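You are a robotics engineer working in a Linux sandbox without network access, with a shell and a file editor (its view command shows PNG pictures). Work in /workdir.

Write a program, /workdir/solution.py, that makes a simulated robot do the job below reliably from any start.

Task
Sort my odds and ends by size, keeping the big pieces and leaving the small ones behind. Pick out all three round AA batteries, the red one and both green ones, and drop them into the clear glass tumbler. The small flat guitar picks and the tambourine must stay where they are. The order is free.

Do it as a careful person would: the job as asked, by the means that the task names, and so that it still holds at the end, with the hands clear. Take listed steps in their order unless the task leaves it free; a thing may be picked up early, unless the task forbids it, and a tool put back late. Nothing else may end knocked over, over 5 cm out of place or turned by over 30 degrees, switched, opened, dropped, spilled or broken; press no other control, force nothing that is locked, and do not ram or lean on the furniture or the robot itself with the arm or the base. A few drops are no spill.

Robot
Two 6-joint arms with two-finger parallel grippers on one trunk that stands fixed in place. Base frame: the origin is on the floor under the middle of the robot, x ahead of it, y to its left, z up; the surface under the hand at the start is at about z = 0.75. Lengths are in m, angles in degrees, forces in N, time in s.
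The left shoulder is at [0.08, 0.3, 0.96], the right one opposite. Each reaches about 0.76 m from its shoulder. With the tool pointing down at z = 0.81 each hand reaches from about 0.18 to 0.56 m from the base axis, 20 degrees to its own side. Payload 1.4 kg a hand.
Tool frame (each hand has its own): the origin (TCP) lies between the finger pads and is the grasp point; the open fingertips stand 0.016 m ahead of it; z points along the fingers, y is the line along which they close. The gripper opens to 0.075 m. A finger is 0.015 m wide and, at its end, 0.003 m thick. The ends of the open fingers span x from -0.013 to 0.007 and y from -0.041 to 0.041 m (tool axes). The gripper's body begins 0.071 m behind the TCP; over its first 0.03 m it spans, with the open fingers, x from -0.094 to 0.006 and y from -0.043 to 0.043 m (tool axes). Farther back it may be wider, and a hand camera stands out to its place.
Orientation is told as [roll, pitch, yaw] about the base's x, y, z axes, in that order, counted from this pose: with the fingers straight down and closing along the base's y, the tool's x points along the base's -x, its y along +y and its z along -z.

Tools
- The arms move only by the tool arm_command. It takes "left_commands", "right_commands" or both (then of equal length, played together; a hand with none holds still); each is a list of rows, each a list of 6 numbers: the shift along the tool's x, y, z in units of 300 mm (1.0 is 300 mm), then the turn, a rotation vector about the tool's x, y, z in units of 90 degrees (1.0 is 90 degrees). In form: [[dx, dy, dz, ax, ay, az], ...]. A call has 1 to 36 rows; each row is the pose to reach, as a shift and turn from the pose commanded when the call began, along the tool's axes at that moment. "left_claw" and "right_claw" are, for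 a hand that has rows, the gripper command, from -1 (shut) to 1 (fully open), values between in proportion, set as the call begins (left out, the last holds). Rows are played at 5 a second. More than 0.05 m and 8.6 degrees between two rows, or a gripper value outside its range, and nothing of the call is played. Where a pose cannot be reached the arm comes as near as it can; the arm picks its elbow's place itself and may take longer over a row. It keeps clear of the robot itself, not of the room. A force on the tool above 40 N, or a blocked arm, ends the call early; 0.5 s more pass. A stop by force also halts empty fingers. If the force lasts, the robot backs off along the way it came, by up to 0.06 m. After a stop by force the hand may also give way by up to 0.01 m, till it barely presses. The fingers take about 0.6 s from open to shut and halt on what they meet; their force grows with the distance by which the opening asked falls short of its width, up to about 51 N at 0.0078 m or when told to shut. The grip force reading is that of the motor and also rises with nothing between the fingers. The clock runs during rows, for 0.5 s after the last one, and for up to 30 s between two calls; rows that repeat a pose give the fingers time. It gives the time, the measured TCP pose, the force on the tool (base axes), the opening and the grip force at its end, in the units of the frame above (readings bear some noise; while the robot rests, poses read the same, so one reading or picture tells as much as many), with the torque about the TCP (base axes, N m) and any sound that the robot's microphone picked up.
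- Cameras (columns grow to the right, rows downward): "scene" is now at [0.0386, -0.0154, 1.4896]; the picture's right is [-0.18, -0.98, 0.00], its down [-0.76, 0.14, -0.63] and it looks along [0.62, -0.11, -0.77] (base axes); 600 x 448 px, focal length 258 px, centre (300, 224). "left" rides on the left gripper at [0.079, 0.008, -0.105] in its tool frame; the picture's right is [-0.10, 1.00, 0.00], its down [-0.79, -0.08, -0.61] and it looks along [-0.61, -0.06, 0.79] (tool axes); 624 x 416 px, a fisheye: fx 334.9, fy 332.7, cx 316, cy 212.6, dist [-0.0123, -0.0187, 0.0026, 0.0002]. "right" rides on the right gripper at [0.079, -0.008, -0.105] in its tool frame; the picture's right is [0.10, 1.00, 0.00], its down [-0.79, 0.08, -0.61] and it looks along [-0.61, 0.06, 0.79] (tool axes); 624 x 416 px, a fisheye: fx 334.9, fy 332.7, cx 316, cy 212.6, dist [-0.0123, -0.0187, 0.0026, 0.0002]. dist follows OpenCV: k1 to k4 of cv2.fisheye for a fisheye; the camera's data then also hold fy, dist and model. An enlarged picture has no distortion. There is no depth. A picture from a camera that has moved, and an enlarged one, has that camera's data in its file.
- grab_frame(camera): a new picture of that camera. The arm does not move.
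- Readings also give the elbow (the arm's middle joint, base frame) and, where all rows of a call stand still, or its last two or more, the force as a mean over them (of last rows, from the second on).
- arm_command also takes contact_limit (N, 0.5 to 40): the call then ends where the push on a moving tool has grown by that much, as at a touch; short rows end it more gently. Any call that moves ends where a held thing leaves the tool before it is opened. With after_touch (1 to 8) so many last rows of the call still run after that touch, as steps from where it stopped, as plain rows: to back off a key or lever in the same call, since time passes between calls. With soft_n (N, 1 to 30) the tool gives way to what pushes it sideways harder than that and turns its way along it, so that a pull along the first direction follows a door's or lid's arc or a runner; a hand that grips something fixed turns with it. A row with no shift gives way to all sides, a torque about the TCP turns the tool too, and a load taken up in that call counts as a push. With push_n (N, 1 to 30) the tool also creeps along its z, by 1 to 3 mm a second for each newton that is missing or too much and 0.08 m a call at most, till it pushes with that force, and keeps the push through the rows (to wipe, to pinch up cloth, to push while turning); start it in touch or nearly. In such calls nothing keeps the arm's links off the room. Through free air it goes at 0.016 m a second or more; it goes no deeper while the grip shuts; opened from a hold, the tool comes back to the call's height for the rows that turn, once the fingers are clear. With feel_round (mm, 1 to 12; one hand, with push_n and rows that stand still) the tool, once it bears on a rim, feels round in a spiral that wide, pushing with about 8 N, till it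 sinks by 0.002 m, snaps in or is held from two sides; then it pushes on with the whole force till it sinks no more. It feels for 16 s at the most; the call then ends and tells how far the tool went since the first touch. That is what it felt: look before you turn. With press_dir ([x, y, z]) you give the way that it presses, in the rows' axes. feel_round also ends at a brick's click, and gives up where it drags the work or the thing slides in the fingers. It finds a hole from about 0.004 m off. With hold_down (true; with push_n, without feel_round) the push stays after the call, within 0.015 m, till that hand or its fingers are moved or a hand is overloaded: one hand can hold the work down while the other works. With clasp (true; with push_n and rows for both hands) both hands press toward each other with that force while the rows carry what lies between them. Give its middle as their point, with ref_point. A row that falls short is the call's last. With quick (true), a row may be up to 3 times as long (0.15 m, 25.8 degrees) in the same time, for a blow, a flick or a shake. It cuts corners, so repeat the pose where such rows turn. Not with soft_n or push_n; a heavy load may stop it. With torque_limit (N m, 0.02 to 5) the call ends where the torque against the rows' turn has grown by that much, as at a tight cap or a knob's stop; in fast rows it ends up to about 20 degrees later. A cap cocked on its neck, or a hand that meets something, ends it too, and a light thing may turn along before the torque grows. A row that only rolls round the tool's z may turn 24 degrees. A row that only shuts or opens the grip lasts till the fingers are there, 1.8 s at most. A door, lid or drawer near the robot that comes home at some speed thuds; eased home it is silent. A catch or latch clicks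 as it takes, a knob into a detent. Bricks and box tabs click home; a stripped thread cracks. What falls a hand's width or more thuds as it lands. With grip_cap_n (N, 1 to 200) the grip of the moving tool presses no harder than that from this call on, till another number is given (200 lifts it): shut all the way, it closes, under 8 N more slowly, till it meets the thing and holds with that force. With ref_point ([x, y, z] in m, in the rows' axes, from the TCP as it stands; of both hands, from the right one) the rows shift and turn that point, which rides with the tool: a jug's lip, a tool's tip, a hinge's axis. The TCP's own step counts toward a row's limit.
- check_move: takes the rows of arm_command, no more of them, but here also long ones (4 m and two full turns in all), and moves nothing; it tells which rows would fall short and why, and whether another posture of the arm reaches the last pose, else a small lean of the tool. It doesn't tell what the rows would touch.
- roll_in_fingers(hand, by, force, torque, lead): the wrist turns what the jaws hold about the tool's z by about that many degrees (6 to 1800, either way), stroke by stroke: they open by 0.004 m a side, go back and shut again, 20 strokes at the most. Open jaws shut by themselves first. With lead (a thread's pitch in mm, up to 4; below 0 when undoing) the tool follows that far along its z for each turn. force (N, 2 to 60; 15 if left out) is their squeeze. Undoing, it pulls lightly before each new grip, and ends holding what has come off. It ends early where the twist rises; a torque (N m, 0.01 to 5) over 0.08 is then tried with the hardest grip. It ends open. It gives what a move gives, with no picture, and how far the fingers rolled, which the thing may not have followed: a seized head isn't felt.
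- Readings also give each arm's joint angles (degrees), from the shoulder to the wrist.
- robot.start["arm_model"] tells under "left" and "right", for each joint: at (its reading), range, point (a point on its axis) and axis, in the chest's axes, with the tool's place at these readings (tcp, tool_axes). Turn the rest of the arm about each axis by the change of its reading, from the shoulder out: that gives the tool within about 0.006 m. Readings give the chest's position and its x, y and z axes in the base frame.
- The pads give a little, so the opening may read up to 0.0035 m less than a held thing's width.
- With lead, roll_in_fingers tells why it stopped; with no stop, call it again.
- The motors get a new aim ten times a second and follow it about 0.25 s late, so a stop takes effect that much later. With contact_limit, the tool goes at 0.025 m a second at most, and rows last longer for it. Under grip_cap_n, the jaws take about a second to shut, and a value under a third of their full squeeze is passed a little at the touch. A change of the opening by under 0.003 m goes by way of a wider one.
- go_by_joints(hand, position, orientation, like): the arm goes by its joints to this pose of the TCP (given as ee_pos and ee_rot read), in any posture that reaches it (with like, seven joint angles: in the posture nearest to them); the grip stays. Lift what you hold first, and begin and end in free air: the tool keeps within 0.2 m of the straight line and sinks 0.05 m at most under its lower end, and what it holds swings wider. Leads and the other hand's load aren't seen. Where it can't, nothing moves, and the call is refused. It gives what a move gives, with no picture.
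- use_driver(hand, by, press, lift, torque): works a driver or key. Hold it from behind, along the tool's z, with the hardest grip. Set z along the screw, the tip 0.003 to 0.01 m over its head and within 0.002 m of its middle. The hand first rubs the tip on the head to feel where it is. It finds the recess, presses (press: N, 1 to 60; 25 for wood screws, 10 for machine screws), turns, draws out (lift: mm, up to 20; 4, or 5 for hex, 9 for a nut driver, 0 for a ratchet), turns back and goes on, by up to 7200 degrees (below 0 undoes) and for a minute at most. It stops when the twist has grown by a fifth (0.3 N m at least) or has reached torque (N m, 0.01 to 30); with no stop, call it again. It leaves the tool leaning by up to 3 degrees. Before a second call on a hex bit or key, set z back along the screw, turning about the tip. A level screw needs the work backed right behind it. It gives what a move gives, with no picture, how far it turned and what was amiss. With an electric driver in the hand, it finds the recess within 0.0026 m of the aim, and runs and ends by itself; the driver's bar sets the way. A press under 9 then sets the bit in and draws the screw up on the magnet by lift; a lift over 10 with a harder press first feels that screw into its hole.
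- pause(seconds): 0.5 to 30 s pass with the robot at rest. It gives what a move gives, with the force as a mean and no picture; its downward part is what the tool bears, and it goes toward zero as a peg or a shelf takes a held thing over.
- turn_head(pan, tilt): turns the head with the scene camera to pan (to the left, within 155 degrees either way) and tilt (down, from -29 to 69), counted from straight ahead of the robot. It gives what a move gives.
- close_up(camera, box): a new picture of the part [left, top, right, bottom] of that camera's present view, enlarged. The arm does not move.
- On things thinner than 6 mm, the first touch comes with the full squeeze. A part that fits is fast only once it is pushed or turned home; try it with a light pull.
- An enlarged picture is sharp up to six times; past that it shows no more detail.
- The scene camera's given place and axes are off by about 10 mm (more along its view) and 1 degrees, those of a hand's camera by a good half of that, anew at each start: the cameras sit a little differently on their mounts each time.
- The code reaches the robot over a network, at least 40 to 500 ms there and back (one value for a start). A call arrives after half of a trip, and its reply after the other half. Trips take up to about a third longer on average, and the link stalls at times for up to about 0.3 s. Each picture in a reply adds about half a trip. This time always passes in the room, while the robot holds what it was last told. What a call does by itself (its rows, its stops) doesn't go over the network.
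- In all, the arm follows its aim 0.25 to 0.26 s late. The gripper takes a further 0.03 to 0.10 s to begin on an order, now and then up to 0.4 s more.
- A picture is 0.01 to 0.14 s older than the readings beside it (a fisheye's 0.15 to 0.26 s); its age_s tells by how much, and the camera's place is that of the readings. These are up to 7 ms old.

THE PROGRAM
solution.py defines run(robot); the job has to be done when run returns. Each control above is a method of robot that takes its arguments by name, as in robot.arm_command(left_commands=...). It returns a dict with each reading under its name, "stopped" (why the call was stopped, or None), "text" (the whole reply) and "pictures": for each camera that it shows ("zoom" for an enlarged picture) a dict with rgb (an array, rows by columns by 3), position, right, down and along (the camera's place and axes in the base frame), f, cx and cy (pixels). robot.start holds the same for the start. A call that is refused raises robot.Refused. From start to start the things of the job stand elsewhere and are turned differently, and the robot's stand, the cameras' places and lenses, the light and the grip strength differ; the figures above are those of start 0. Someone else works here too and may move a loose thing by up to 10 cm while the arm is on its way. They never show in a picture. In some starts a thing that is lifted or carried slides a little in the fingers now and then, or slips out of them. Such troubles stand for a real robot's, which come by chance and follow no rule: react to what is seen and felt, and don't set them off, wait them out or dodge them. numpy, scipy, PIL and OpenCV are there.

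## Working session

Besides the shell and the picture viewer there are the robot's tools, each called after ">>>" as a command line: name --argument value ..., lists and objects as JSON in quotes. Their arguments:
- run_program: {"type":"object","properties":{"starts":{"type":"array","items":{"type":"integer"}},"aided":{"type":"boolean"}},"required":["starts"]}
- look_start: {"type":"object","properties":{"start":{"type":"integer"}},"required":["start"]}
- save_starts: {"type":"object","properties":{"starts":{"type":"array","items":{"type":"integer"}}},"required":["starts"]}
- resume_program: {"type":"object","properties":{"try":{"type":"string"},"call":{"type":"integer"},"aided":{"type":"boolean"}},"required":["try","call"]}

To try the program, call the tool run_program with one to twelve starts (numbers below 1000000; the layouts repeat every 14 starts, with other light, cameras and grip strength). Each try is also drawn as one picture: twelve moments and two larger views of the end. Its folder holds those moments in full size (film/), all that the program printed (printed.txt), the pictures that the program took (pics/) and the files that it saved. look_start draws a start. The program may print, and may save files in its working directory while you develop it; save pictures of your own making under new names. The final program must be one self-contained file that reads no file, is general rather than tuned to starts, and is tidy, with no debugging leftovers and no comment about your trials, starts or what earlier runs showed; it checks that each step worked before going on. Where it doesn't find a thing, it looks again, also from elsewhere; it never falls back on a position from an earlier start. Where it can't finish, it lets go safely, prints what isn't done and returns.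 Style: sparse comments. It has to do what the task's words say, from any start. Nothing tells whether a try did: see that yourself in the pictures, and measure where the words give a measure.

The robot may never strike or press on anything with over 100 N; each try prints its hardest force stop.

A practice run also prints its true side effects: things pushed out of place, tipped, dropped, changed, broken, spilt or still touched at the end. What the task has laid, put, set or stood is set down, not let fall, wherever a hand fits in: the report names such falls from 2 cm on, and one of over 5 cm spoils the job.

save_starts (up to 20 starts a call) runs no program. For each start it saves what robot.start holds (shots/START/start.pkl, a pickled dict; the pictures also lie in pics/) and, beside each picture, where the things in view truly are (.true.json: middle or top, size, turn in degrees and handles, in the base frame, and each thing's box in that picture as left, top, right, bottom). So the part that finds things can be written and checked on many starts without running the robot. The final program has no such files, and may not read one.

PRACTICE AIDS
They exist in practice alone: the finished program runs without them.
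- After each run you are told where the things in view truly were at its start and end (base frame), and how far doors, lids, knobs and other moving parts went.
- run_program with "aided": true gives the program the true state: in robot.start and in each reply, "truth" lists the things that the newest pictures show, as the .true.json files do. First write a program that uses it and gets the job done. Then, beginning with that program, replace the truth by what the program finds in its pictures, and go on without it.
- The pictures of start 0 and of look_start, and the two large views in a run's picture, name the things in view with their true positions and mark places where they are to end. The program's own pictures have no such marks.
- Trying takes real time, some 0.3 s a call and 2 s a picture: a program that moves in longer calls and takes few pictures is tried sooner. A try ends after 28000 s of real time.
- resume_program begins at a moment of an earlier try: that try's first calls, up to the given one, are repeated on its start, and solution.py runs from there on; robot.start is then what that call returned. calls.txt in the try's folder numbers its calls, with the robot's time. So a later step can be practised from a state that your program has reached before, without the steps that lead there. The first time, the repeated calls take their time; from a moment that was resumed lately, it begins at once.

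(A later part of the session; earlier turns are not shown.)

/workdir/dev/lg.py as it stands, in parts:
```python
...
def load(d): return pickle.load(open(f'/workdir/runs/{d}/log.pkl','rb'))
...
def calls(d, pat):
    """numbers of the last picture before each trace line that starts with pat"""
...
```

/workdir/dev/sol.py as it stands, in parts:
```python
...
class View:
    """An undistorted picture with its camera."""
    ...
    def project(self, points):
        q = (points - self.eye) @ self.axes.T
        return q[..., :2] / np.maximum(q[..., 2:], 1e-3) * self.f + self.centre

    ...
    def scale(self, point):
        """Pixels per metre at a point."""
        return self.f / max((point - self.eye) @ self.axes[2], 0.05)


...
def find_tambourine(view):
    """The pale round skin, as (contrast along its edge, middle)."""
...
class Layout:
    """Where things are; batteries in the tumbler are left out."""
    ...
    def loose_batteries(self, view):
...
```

>>> run_program --starts '[2112,2113,31415,48271,57722,69069,141421,271828,362436,577215,693147,918273]'

```text
start 2112: the program ran to its end; ended at 128 s after 96 calls; force stops 0; side effects: none; picture: runs/014_start2112/film.png
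truly, at the start (base frame, m): aa battery middle [0.515, -0.06, 0.805], turned -90.0 degrees; tumbler middle [0.452, 0.152, 0.796], turned 64.0 degrees; aa battery middle [0.425, -0.06, 0.805], turned -90.0 degrees; aa battery middle [0.44, -0.145, 0.805], turned -90.0 degrees; guitar pick middle [0.524, -0.139, 0.799], turned -90.0 degrees; guitar pick middle [0.469, -0.099, 0.799], turned -90.0 degrees; tambourine middle [0.475, -0.1, 0.774], turned -90.0 degrees
truly, at the end (base frame, m): aa battery middle [0.463, 0.139, 0.78], turned -142.0 degrees; tumbler middle [0.452, 0.152, 0.796], turned 64.0 degrees; aa battery middle [0.437, 0.155, 0.776], turned -99.0 degrees; aa battery middle [0.46, 0.159, 0.769], turned -51.0 degrees; guitar pick middle [0.524, -0.139, 0.799], turned -90.0 degrees; guitar pick middle [0.469, -0.099, 0.799], turned -90.0 degrees; microfibre cloth middle [0.611, -0.466, 0.753], its own corners [[0.445, -0.296, 0.753], [0.443, -0.62, 0.754], [0.766, -0.628, 0.753], [0.768, -0.305, 0.755]], 100% lying open
truly, parts that move: tape stop key slides from 0 (shut) to 4 (open) mm: -0 at the start, -0 to -0 on the way, -0 at the end; tape play key slides from 0 (shut) to 4 (open) mm: -0 at the start, -0 to -0 on the way, -0 at the end; tape rewind key slides from 0 (shut) to 4 (open) mm: -0 at the start, -0 to -0 on the way, -0 at the end; cassette lid turns from 0 (shut) to 105 (open) degrees: -0 at the start, -0 to -0 on the way, -0 at the end
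All three batteries are in the tumbler.

start 2113: the program ran to its end; ended at 120 s after 84 calls; force stops 0; side effects: none; picture: runs/014_start2113/film.png
truly, at the start (base frame, m): aa battery middle [0.415, -0.06, 0.805], turned -90.0 degrees; tumbler middle [0.393, 0.167, 0.796], turned -149.0 degrees; aa battery middle [0.325, -0.06, 0.805], turned -90.0 degrees; aa battery middle [0.34, -0.145, 0.805], turned -90.0 degrees; guitar pick middle [0.424, -0.139, 0.799], turned -90.0 degrees; guitar pick middle [0.369, -0.099, 0.799], turned -90.0 degrees; tambourine middle [0.375, -0.1, 0.774], turned -90.0 degrees; headphone lead middle [0.615, 0.366, 0.76]; song book middle [0.615, -0.185, 0.757], turned -95.0 degrees
truly, at the end (base frame, m): aa battery middle [0.388, 0.18, 0.769], turned -161.0 degrees; tumbler middle [0.393, 0.167, 0.796], turned -149.0 degrees; aa battery middle [0.387, 0.165, 0.774], turned -152.0 degrees; aa battery middle [0.402, 0.156, 0.769], turned -141.0 degrees; guitar pick middle [0.426, -0.139, 0.799], turned -90.0 degrees; guitar pick middle [0.371, -0.099, 0.799], turned -90.0 degrees; microfibre cloth middle [0.51, -0.466, 0.753], its own corners [[0.345, -0.297, 0.753], [0.343, -0.62, 0.754], [0.666, -0.628, 0.753], [0.668, -0.305, 0.755]], 100% lying open; tambourine middle [0.379, -0.101, 0.774], turned -90.0 degrees; headphone lead middle [0.615, 0.366, 0.76]
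truly, parts that move: tape stop key slides from 0 (shut) to 4 (open) mm: -0 at the start, -0 to -0 on the way, -0 at the end; tape play key slides from 0 (shut) to 4 (open) mm: -0 at the start, -0 to -0 on the way, -0 at the end; tape rewind key slides from 0 (shut) to 4 (open) mm: -0 at the start, -0 to -0 on the way, -0 at the end; cassette lid turns from 0 (shut) to 105 (open) degrees: -0 at the start, -0 to -0 on the way, -0 at the end
All three batteries are in the tumbler.

start 31415: the program ran to its end; ended at 128 s after 94 calls; force stops 0; side effects: none; picture: runs/014_start31415/film.png
truly, at the start (base frame, m): aa battery middle [0.415, -0.06, 0.805], turned -90.0 degrees; tumbler middle [0.393, 0.167, 0.796], turned -149.0 degrees; aa battery middle [0.325, -0.06, 0.805], turned -90.0 degrees; aa battery middle [0.34, -0.145, 0.805], turned -90.0 degrees; guitar pick middle [0.424, -0.139, 0.799], turned -90.0 degrees; guitar pick middle [0.369, -0.099, 0.799], turned -90.0 degrees; tambourine middle [0.375, -0.1, 0.774], turned -90.0 degrees
truly, at the end (base frame, m): aa battery middle [0.393, 0.166, 0.774], turned -146.0 degrees; tumbler middle [0.393, 0.167, 0.796], turned -149.0 degrees; aa battery middle [0.403, 0.156, 0.769], turned -137.0 degrees; aa battery middle [0.387, 0.179, 0.769], turned -155.0 degrees; guitar pick middle [0.425, -0.139, 0.799], turned -90.0 degrees; guitar pick middle [0.37, -0.099, 0.799], turned -90.0 degrees; microfibre cloth middle [0.511, -0.466, 0.753], its own corners [[0.345, -0.296, 0.753], [0.343, -0.62, 0.754], [0.666, -0.628, 0.753], [0.668, -0.305, 0.755]], 100% lying open; tambourine middle [0.378, -0.101, 0.774], turned -90.0 degrees; headphone lead middle [0.615, 0.367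, 0.76]
truly, parts that move: tape stop key slides from 0 (shut) to 4 (open) mm: -0 at the start, -0 to -0 on the way, -0 at the end; tape play key slides from 0 (shut) to 4 (open) mm: -0 at the start, -0 to -0 on the way, -0 at the end; tape rewind key slides from 0 (shut) to 4 (open) mm: -0 at the start, -0 to -0 on the way, -0 at the end; cassette lid turns from 0 (shut) to 105 (open) degrees: -0 at the start, -0 to -0 on the way, -0 at the end
All three batteries are in the tumbler.

start 48271: the program ran to its end; ended at 133 s after 84 calls; force stops 0; side effects: none; picture: runs/014_start48271/film.png
truly, at the start (base frame, m): aa battery middle [0.415, -0.06, 0.805], turned -90.0 degrees; tumbler middle [0.393, 0.167, 0.796], turned -149.0 degrees; aa battery middle [0.325, -0.06, 0.805], turned -90.0 degrees; aa battery middle [0.34, -0.145, 0.805], turned -90.0 degrees; guitar pick middle [0.424, -0.139, 0.799], turned -90.0 degrees; guitar pick middle [0.369, -0.099, 0.799], turned -90.0 degrees; tambourine middle [0.375, -0.1, 0.774], turned -90.0 degrees; headphone lead middle [0.615, 0.366, 0.76]
truly, at the end (base frame, m): aa battery middle [0.385, 0.178, 0.769], turned -143.0 degrees; tumbler middle [0.393, 0.167, 0.796], turned -149.0 degrees; aa battery middle [0.393, 0.166, 0.772], turned -142.0 degrees; aa battery middle [0.402, 0.156, 0.769], turned -141.0 degrees; guitar pick middle [0.425, -0.139, 0.799], turned -90.0 degrees; guitar pick middle [0.37, -0.099, 0.799], turned -90.0 degrees; microfibre cloth middle [0.51, -0.466, 0.753], its own corners [[0.345, -0.297, 0.753], [0.343, -0.62, 0.754], [0.666, -0.628, 0.753], [0.668, -0.305, 0.755]], 100% lying open; tambourine middle [0.377, -0.101, 0.774], turned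 -90.0 degrees; headphone lead middle [0.615, 0.366, 0.76]
truly, parts that move: tape stop key slides from 0 (shut) to 4 (open) mm: -0 at the start, -0 to -0 on the way, -0 at the end; tape play key slides from 0 (shut) to 4 (open) mm: -0 at the start, -0 to -0 on the way, -0 at the end; tape rewind key slides from 0 (shut) to 4 (open) mm: -0 at the start, -0 to -0 on the way, -0 at the end; cassette lid turns from 0 (shut) to 105 (open) degrees: -0 at the start, -0 to -0 on the way, -0 at the end
All three batteries are in the tumbler.

start 57722: the program ran to its end; ended at 117 s after 84 calls; force stops 0; side effects: none; picture: runs/014_start57722/film.png
truly, at the start (base frame, m): aa battery middle [0.465, -0.11, 0.805], turned -90.0 degrees; tumbler middle [0.378, 0.143, 0.796], turned 18.0 degrees; aa battery middle [0.375, -0.11, 0.805], turned -90.0 degrees; aa battery middle [0.39, -0.195, 0.805], turned -90.0 degrees; guitar pick middle [0.474, -0.189, 0.799], turned -90.0 degrees; guitar pick middle [0.419, -0.149, 0.799], turned -90.0 degrees; headphone lead middle [0.665, 0.316, 0.76]; microphone lead middle [0.772, 0.392, 0.762]; headphones middle [0.78, 0.12, 0.783], turned -90.0 degrees; usb stick middle [0.625, 0.645, 0.754], turned -20.0 degrees; microfibre cloth middle [0.56, -0.516, 0.753], its own corners [[0.395, -0.347, 0.753], [0.393, -0.67, 0.754], [0.716, -0.678, 0.753], [0.718, -0.355, 0.755]], 100% lying open
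truly, at the end (base frame, m): aa battery middle [0.382, 0.149, 0.772], turned -124.0 degrees; tumbler middle [0.378, 0.143, 0.796], turned 18.0 degrees; aa battery middle [0.366, 0.15, 0.769], turned -122.0 degrees; aa battery middle [0.389, 0.135, 0.769], turned -127.0 degrees; guitar pick middle [0.474, -0.189, 0.799], turned -90.0 degrees; guitar pick middle [0.419, -0.149, 0.799], turned -90.0 degrees; microfibre cloth middle [0.56, -0.516, 0.753], its own corners [[0.395, -0.347, 0.753], [0.393, -0.67, 0.754], [0.716, -0.678, 0.753], [0.718, -0.355, 0.755]], 100% lying open; tambourine middle [0.425, -0.151, 0.774], turned -90.0 degrees
truly, parts that move: tape stop key slides from 0 (shut) to 4 (open) mm: -0 at the start, -0 to -0 on the way, -0 at the end; tape play key slides from 0 (shut) to 4 (open) mm: -0 at the start, -0 to -0 on the way, -0 at the end; tape rewind key slides from 0 (shut) to 4 (open) mm: -0 at the start, -0 to -0 on the way, -0 at the end; cassette lid turns from 0 (shut) to 105 (open) degrees: -0 at the start, -0 to -0 on the way, -0 at the end
All three batteries are in the tumbler.

start 69069: the program ran to its end; ended at 133 s after 95 calls; force stops 0; side effects: none; picture: runs/014_start69069/film.png
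truly, at the start (base frame, m): aa battery middle [0.415, -0.01, 0.805], turned -90.0 degrees; tumbler middle [0.34, 0.253, 0.796], turned 101.0 degrees; aa battery middle [0.325, -0.01, 0.805], turned -90.0 degrees; aa battery middle [0.34, -0.095, 0.805], turned -90.0 degrees; guitar pick middle [0.424, -0.089, 0.799], turned -90.0 degrees; guitar pick middle [0.369, -0.049, 0.799], turned -90.0 degrees; microfibre cloth middle [0.511, -0.416, 0.753], its own corners [[0.345, -0.246, 0.753], [0.343, -0.57, 0.754], [0.666, -0.578, 0.753], [0.668, -0.255, 0.755]], 100% lying open; tambourine middle [0.375, -0.05, 0.774], turned -90.0 degrees; song book middle [0.615, -0.135, 0.757], turned -95.0 degrees; right speaker power switch middle [0.803, -0.258, 1.024], slid to 0.006 (shut 0.0, open 0.006); cassette middle [0.778, -0.145, 0.755], turned -86.0 degrees; right speaker volume knob middle [0.806, -0.255, 1.068], turned to 135.0 degrees (shut 0.0, open 270.0)
truly, at the end (base frame, m): aa battery middle [0.341, 0.257, 0.774], turned -105.0 degrees; tumbler middle [0.34, 0.253, 0.796], turned 101.0 degrees; aa battery middle [0.352, 0.246, 0.769], turned -118.0 degrees; aa battery middle [0.326, 0.254, 0.769], turned -94.0 degrees; guitar pick middle [0.424, -0.089, 0.799], turned -90.0 degrees; guitar pick middle [0.369, -0.049, 0.799], turned -90.0 degrees; microfibre cloth middle [0.511, -0.416, 0.753], its own corners [[0.345, -0.246, 0.753], [0.343, -0.57, 0.754], [0.666, -0.578, 0.753], [0.668, -0.255, 0.755]], 100% lying open; headphone lead middle [0.615, 0.417, 0.76]
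truly, parts that move: right speaker power switch slides from 0 (shut) to 6 (open) mm: 6 at the start, 6 to 6 on the way, 6 at the end; right speaker volume knob turns from 0 (shut) to 270 (open) degrees: 135 at the start, 135 to 135 on the way, 135 at the end; tape stop key slides from 0 (shut) to 4 (open) mm: -0 at the start, -0 to -0 on the way, -0 at the end; tape play key slides from 0 (shut) to 4 (open) mm: -0 at the start, -0 to -0 on the way, -0 at the end; tape rewind key slides from 0 (shut) to 4 (open) mm: -0 at the start, -0 to -0 on the way, -0 at the end; cassette lid turns from 0 (shut) to 105 (open) degrees: -0 at the start, -0 to -0 on the way, -0 at the end
All three batteries are in the tumbler.

start 141421: the program ran to its end; ended at 170 s after 96 calls; force stops 0; side effects: none; picture: runs/014_start141421/film.png
truly, at the start (base frame, m): aa battery middle [0.415, -0.01, 0.805], turned -90.0 degrees; tumbler middle [0.34, 0.253, 0.796], turned 101.0 degrees; aa battery middle [0.325, -0.01, 0.805], turned -90.0 degrees; aa battery middle [0.34, -0.095, 0.805], turned -90.0 degrees; guitar pick middle [0.424, -0.089, 0.799], turned -90.0 degrees; guitar pick middle [0.369, -0.049, 0.799], turned -90.0 degrees; microfibre cloth middle [0.511, -0.416, 0.753], its own corners [[0.345, -0.246, 0.753], [0.343, -0.57, 0.754], [0.666, -0.578, 0.753], [0.668, -0.255, 0.755]], 100% lying open; tambourine middle [0.375, -0.05, 0.774], turned -90.0 degrees; song book middle [0.615, -0.135, 0.757], turned -95.0 degrees; right speaker power switch middle [0.803, -0.258, 1.024], slid to 0.006 (shut 0.0, open 0.006); cassette middle [0.778, -0.145, 0.755], turned -86.0 degrees; right speaker volume knob middle [0.806, -0.255, 1.068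], turned to 135.0 degrees (shut 0.0, open 270.0)
truly, at the end (base frame, m): aa battery middle [0.341, 0.255, 0.775], turned -113.0 degrees; tumbler middle [0.34, 0.253, 0.796], turned 101.0 degrees; aa battery middle [0.353, 0.25, 0.769], turned -103.0 degrees; aa battery middle [0.329, 0.261, 0.769], turned -125.0 degrees; guitar pick middle [0.424, -0.089, 0.799], turned -90.0 degrees; guitar pick middle [0.369, -0.049, 0.799], turned -90.0 degrees; microfibre cloth middle [0.511, -0.416, 0.753], its own corners [[0.345, -0.246, 0.753], [0.343, -0.57, 0.754], [0.666, -0.578, 0.753], [0.668, -0.255, 0.755]], 100% lying open; headphone lead middle [0.615, 0.417, 0.76]
truly, parts that move: right speaker power switch slides from 0 (shut) to 6 (open) mm: 6 at the start, 6 to 6 on the way, 6 at the end; right speaker volume knob turns from 0 (shut) to 270 (open) degrees: 135 at the start, 135 to 135 on the way, 135 at the end; tape stop key slides from 0 (shut) to 4 (open) mm: -0 at the start, -0 to -0 on the way, -0 at the end; tape play key slides from 0 (shut) to 4 (open) mm: -0 at the start, -0 to -0 on the way, -0 at the end; tape rewind key slides from 0 (shut) to 4 (open) mm: -0 at the start, -0 to -0 on the way, -0 at the end; cassette lid turns from 0 (shut) to 105 (open) degrees: -0 at the start, -0 to -0 on the way, -0 at the end
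All three batteries are in the tumbler.

start 271828: the program ran to its end; ended at 111 s after 84 calls; force stops 0; side effects: none; picture: runs/014_start271828/film.png
truly, at the start (base frame, m): aa battery middle [0.465, -0.06, 0.805], turned -90.0 degrees; tumbler middle [0.383, 0.181, 0.796], turned -56.0 degrees; aa battery middle [0.375, -0.06, 0.805], turned -90.0 degrees; aa battery middle [0.39, -0.145, 0.805], turned -90.0 degrees; guitar pick middle [0.474, -0.139, 0.799], turned -90.0 degrees; guitar pick middle [0.419, -0.099, 0.799], turned -90.0 degrees; tambourine middle [0.425, -0.101, 0.774], turned -90.0 degrees
truly, at the end (base frame, m): aa battery middle [0.385, 0.188, 0.78], turned -125.0 degrees; tumbler middle [0.383, 0.181, 0.796], turned -56.0 degrees; aa battery middle [0.387, 0.166, 0.776], turned -166.0 degrees; aa battery middle [0.371, 0.188, 0.769], turned -118.0 degrees; guitar pick middle [0.473, -0.139, 0.799], turned -90.0 degrees; guitar pick middle [0.418, -0.099, 0.799], turned -90.0 degrees; microfibre cloth middle [0.56, -0.466, 0.753], its own corners [[0.395, -0.297, 0.753], [0.393, -0.62, 0.754], [0.716, -0.628, 0.753], [0.718, -0.305, 0.755]], 100% lying open; tambourine middle [0.424, -0.101, 0.774], turned -90.0 degrees
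truly, parts that move: tape stop key slides from 0 (shut) to 4 (open) mm: -0 at the start, -0 to -0 on the way, -0 at the end; tape play key slides from 0 (shut) to 4 (open) mm: -0 at the start, -0 to -0 on the way, -0 at the end; tape rewind key slides from 0 (shut) to 4 (open) mm: -0 at the start, -0 to -0 on the way, -0 at the end; cassette lid turns from 0 (shut) to 105 (open) degrees: -0 at the start, -0 to -0 on the way, -0 at the end; right speaker power switch slides from 0 (shut) to 6 (open) mm: 6 at the start, 6 to 6 on the way, 6 at the end
All three batteries are in the tumbler.

start 362436: the program ran to its end; ended at 142 s after 95 calls; force stops 0; side effects: none; picture: runs/014_start362436/film.png
truly, at the start (base frame, m): aa battery middle [0.465, -0.06, 0.805], turned -90.0 degrees; tumbler middle [0.383, 0.181, 0.796], turned -56.0 degrees; aa battery middle [0.375, -0.06, 0.805], turned -90.0 degrees; aa battery middle [0.39, -0.145, 0.805], turned -90.0 degrees; guitar pick middle [0.474, -0.139, 0.799], turned -90.0 degrees; guitar pick middle [0.419, -0.099, 0.799], turned -90.0 degrees; tambourine middle [0.425, -0.101, 0.774], turned -90.0 degrees
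truly, at the end (base frame, m): aa battery middle [0.395, 0.186, 0.783], turned -74.0 degrees; tumbler middle [0.383, 0.181, 0.796], turned -56.0 degrees; aa battery middle [0.375, 0.18, 0.769], turned -113.0 degrees; aa battery middle [0.397, 0.179, 0.769], turned -99.0 degrees; guitar pick middle [0.473, -0.139, 0.799], turned -90.0 degrees; guitar pick middle [0.418, -0.099, 0.799], turned -90.0 degrees; microfibre cloth middle [0.56, -0.466, 0.753], its own corners [[0.395, -0.297, 0.753], [0.393, -0.62, 0.754], [0.716, -0.628, 0.753], [0.718, -0.305, 0.755]], 100% lying open; tambourine middle [0.424, -0.1, 0.774], turned -90.0 degrees
truly, parts that move: tape stop key slides from 0 (shut) to 4 (open) mm: -0 at the start, -0 to -0 on the way, -0 at the end; tape play key slides from 0 (shut) to 4 (open) mm: -0 at the start, -0 to -0 on the way, -0 at the end; tape rewind key slides from 0 (shut) to 4 (open) mm: -0 at the start, -0 to -0 on the way, -0 at the end; cassette lid turns from 0 (shut) to 105 (open) degrees: -0 at the start, -0 to -0 on the way, -0 at the end
All three batteries are in the tumbler.

start 577215: the program ran to its end; ended at 156 s after 88 calls; force stops 0; side effects: none; picture: runs/014_start577215/film.png
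truly, at the start (base frame, m): aa battery middle [0.415, -0.11, 0.805], turned -90.0 degrees; tumbler middle [0.368, 0.144, 0.796], turned -71.0 degrees; aa battery middle [0.325, -0.11, 0.805], turned -90.0 degrees; aa battery middle [0.34, -0.195, 0.805], turned -90.0 degrees; guitar pick middle [0.424, -0.189, 0.799], turned -90.0 degrees; guitar pick middle [0.369, -0.149, 0.799], turned -90.0 degrees; tambourine middle [0.375, -0.15, 0.774], turned -90.0 degrees; headphone lead middle [0.615, 0.316, 0.76]; song book middle [0.615, -0.235, 0.757], turned -95.0 degrees
truly, at the end (base frame, m): aa battery middle [0.355, 0.15, 0.769], turned -113.0 degrees; tumbler middle [0.368, 0.144, 0.796], turned -71.0 degrees; aa battery middle [0.369, 0.146, 0.772], turned -111.0 degrees; aa battery middle [0.382, 0.14, 0.769], turned -108.0 degrees; guitar pick middle [0.424, -0.189, 0.799], turned -90.0 degrees; guitar pick middle [0.369, -0.149, 0.799], turned -90.0 degrees; microfibre cloth middle [0.51, -0.516, 0.753], its own corners [[0.345, -0.347, 0.753], [0.343, -0.67, 0.754], [0.666, -0.678, 0.753], [0.668, -0.355, 0.755]], 100% lying open; tambourine middle [0.375, -0.151, 0.774], turned -90.0 degrees
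truly, parts that move: tape stop key slides from 0 (shut) to 4 (open) mm: -0 at the start, -0 to -0 on the way, -0 at the end; tape play key slides from 0 (shut) to 4 (open) mm: -0 at the start, -0 to -0 on the way, -0 at the end; tape rewind key slides from 0 (shut) to 4 (open) mm: -0 at the start, -0 to -0 on the way, -0 at the end; cassette lid turns from 0 (shut) to 105 (open) degrees: -0 at the start, -0 to -0 on the way, -0 at the end
All three batteries are in the tumbler.

start 693147: the program ran to its end; ended at 148 s after 95 calls; force stops 0; side effects: none; picture: runs/014_start693147/film.png
truly, at the start (base frame, m): aa battery middle [0.415, -0.01, 0.805], turned -90.0 degrees; tumbler middle [0.34, 0.253, 0.796], turned 101.0 degrees; aa battery middle [0.325, -0.01, 0.805], turned -90.0 degrees; aa battery middle [0.34, -0.095, 0.805], turned -90.0 degrees; guitar pick middle [0.424, -0.089, 0.799], turned -90.0 degrees; guitar pick middle [0.369, -0.049, 0.799], turned -90.0 degrees; microfibre cloth middle [0.511, -0.416, 0.753], its own corners [[0.345, -0.246, 0.753], [0.343, -0.57, 0.754], [0.666, -0.578, 0.753], [0.668, -0.255, 0.755]], 100% lying open; tambourine middle [0.375, -0.05, 0.774], turned -90.0 degrees; song book middle [0.615, -0.135, 0.757], turned -95.0 degrees; right speaker power switch middle [0.803, -0.258, 1.024], slid to 0.006 (shut 0.0, open 0.006); cassette middle [0.778, -0.145, 0.755], turned -86.0 degrees; right speaker volume knob middle [0.806, -0.255, 1.068], turned to 135.0 degrees (shut 0.0, open 270.0)
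truly, at the end (base frame, m): aa battery middle [0.344, 0.258, 0.774], turned -127.0 degrees; tumbler middle [0.34, 0.253, 0.796], turned 101.0 degrees; aa battery middle [0.351, 0.245, 0.769], turned -128.0 degrees; aa battery middle [0.329, 0.261, 0.769], turned -125.0 degrees; guitar pick middle [0.424, -0.089, 0.799], turned -90.0 degrees; guitar pick middle [0.369, -0.049, 0.799], turned -90.0 degrees; microfibre cloth middle [0.511, -0.416, 0.753], its own corners [[0.345, -0.246, 0.753], [0.343, -0.57, 0.754], [0.666, -0.578, 0.753], [0.668, -0.255, 0.755]], 100% lying open; headphone lead middle [0.615, 0.417, 0.76]
truly, parts that move: right speaker power switch slides from 0 (shut) to 6 (open) mm: 6 at the start, 6 to 6 on the way, 6 at the end; right speaker volume knob turns from 0 (shut) to 270 (open) degrees: 135 at the start, 135 to 135 on the way, 135 at the end; tape stop key slides from 0 (shut) to 4 (open) mm: -0 at the start, -0 to -0 on the way, -0 at the end; tape play key slides from 0 (shut) to 4 (open) mm: -0 at the start, -0 to -0 on the way, -0 at the end; tape rewind key slides from 0 (shut) to 4 (open) mm: -0 at the start, -0 to -0 on the way, -0 at the end; cassette lid turns from 0 (shut) to 105 (open) degrees: -0 at the start, -0 to -0 on the way, -0 at the end
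All three batteries are in the tumbler.

start 918273: the program ran to its end; ended at 116 s after 84 calls; force stops 0; side effects: none; picture: runs/014_start918273/film.png
truly, at the start (base frame, m): aa battery middle [0.415, -0.06, 0.805], turned -90.0 degrees; tumbler middle [0.393, 0.167, 0.796], turned -149.0 degrees; aa battery middle [0.325, -0.06, 0.805], turned -90.0 degrees; aa battery middle [0.34, -0.145, 0.805], turned -90.0 degrees; guitar pick middle [0.424, -0.139, 0.799], turned -90.0 degrees; guitar pick middle [0.369, -0.099, 0.799], turned -90.0 degrees; tambourine middle [0.375, -0.1, 0.774], turned -90.0 degrees; headphone lead middle [0.615, 0.366, 0.76]
truly, at the end (base frame, m): aa battery middle [0.405, 0.162, 0.769], turned -115.0 degrees; tumbler middle [0.393, 0.167, 0.796], turned -149.0 degrees; aa battery middle [0.394, 0.168, 0.775], turned -124.0 degrees; aa battery middle [0.383, 0.176, 0.769], turned -133.0 degrees; guitar pick middle [0.426, -0.139, 0.799], turned -90.0 degrees; guitar pick middle [0.371, -0.099, 0.799], turned -90.0 degrees; microfibre cloth middle [0.51, -0.466, 0.753], its own corners [[0.345, -0.297, 0.753], [0.343, -0.62, 0.754], [0.666, -0.628, 0.753], [0.668, -0.305, 0.755]], 100% lying open; tambourine middle [0.378, -0.101, 0.774], turned -90.0 degrees; headphone lead middle [0.615, 0.366, 0.76]
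truly, parts that move: tape stop key slides from 0 (shut) to 4 (open) mm: -0 at the start, -0 to -0 on the way, -0 at the end; tape play key slides from 0 (shut) to 4 (open) mm: -0 at the start, -0 to -0 on the way, -0 at the end; tape rewind key slides from 0 (shut) to 4 (open) mm: -0 at the start, -0 to -0 on the way, -0 at the end; cassette lid turns from 0 (shut) to 105 (open) degrees: -0 at the start, -0 to -0 on the way, -0 at the end
All three batteries are in the tumbler.
```

```bash
cd /workdir && cmp solution.py runs/014_start918273/solution.py && cmp solution.py runs/013_start2100/solution.py && echo same && python - <<'EOF'
import glob,json,sys,cv2,numpy as np
sys.path.insert(0,'/workdir/dev')
from sol import *
rows=[]
for d in sorted(glob.glob('runs/013_*')+glob.glob('runs/014_*')):
    g=[int(l.split()[0]) for l in open(d+'/calls.txt') if 'go_by' in l]
    if len(g)==5: continue
    views=[]
    for f in sorted(glob.glob(d+'/pics/*_zoom.json')):
        j=json.load(open(f))
        if j['position'][2]>1.3:
            j['rgb']=cv2.imread(f[:-4]+'png')[...,::-1]; views.append(View(j))
    views=views[::3]; k=int(np.argmin(np.diff(g[1:]))); t=find_tambourine(views[0])[1]; ims=[]; txt=[]
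    for v in views[k:k+2]:
        txt.append(' '.join(f'{b.colour[0]}({b.centre[0]*1e3:.0f},{b.centre[1]*1e3:.0f})' for b in Layout(tambourine=t).loose_batteries(v) if b.on_skin))
        c=v.project(t).astype(int); r=int(v.scale(t)*.11)
        ims.append(cv2.resize(v.rgb[max(c[1]-r,0):c[1]+r,max(c[0]-r,0):c[0]+r,::-1].astype(np.uint8),(150,150)))
    print(d,np.diff(g[1:]),' -> '.join(txt)); rows.append(np.vstack(ims))
cv2.imwrite('pics/moved_check.png',np.hstack(rows))
EOF
```

```text
same
runs/013_start2100 [27 10 25 24] r(468,-106) g(376,-108) -> r(468,-106) g(405,-97)
runs/013_start2104 [12 25 26 27] r(463,-70) g(388,-152) g(375,-70) -> r(465,-71) g(442,-154) g(376,-70)
runs/013_start2107 [28 10 25 25] r(419,-10) g(327,-11) -> r(419,-10) g(311,-77)
runs/014_start141421 [12 26 25 25] r(394,-22) g(321,-104) g(307,-21) -> r(396,-21) g(367,-104) g(308,-21)
runs/014_start2112 [12 25 25 27] r(517,-53) g(440,-140) g(425,-53) -> r(517,-54) g(425,-53) g(422,-115)
runs/014_start31415 [12 25 25 25] r(416,-42) g(342,-127) g(326,-43) -> r(416,-42) g(383,-128) g(326,-44)
runs/014_start362436 [12 25 25 26] r(462,-65) g(385,-149) g(371,-64) -> r(462,-65) g(415,-159) g(371,-64)
runs/014_start69069 [12 25 25 25] r(414,4) g(338,-82) g(322,3) -> r(414,4) g(390,-85) g(323,3)
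runs/014_start693147 [12 25 25 25] r(418,4) g(343,-85) g(326,1) -> r(418,4) g(373,-93) g(326,1)
```

View /workdir/pics/moved_check.png

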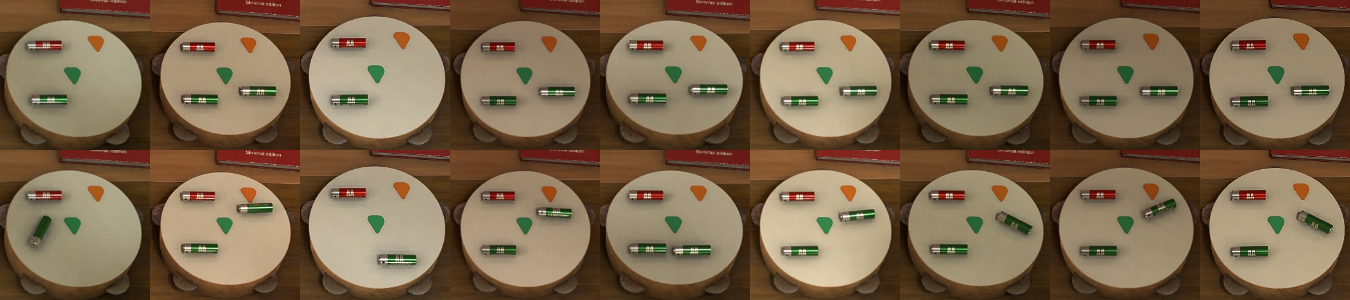

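View /workdir/runs/014_start918273/film.png

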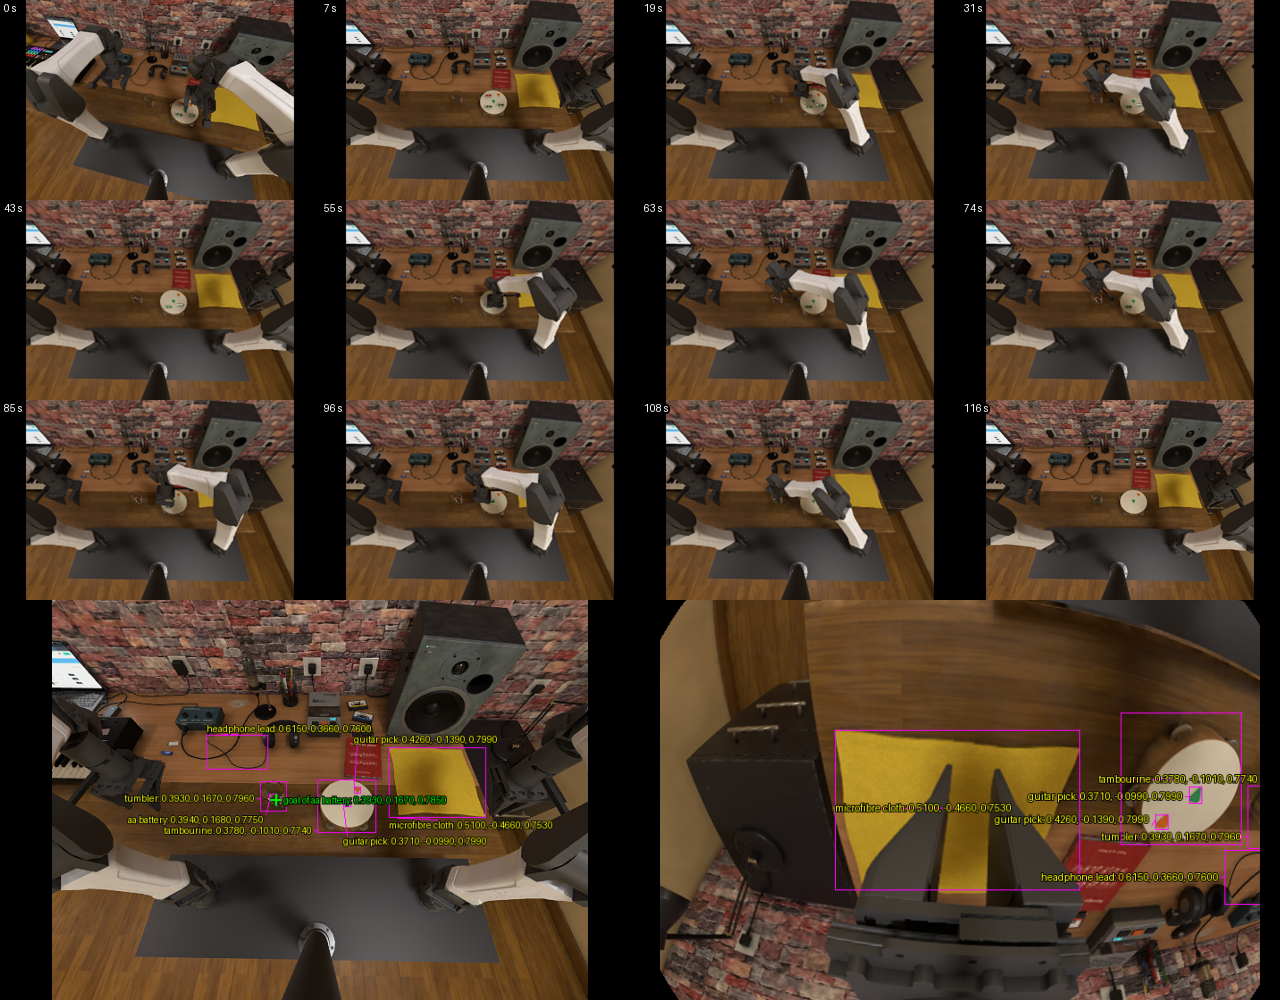

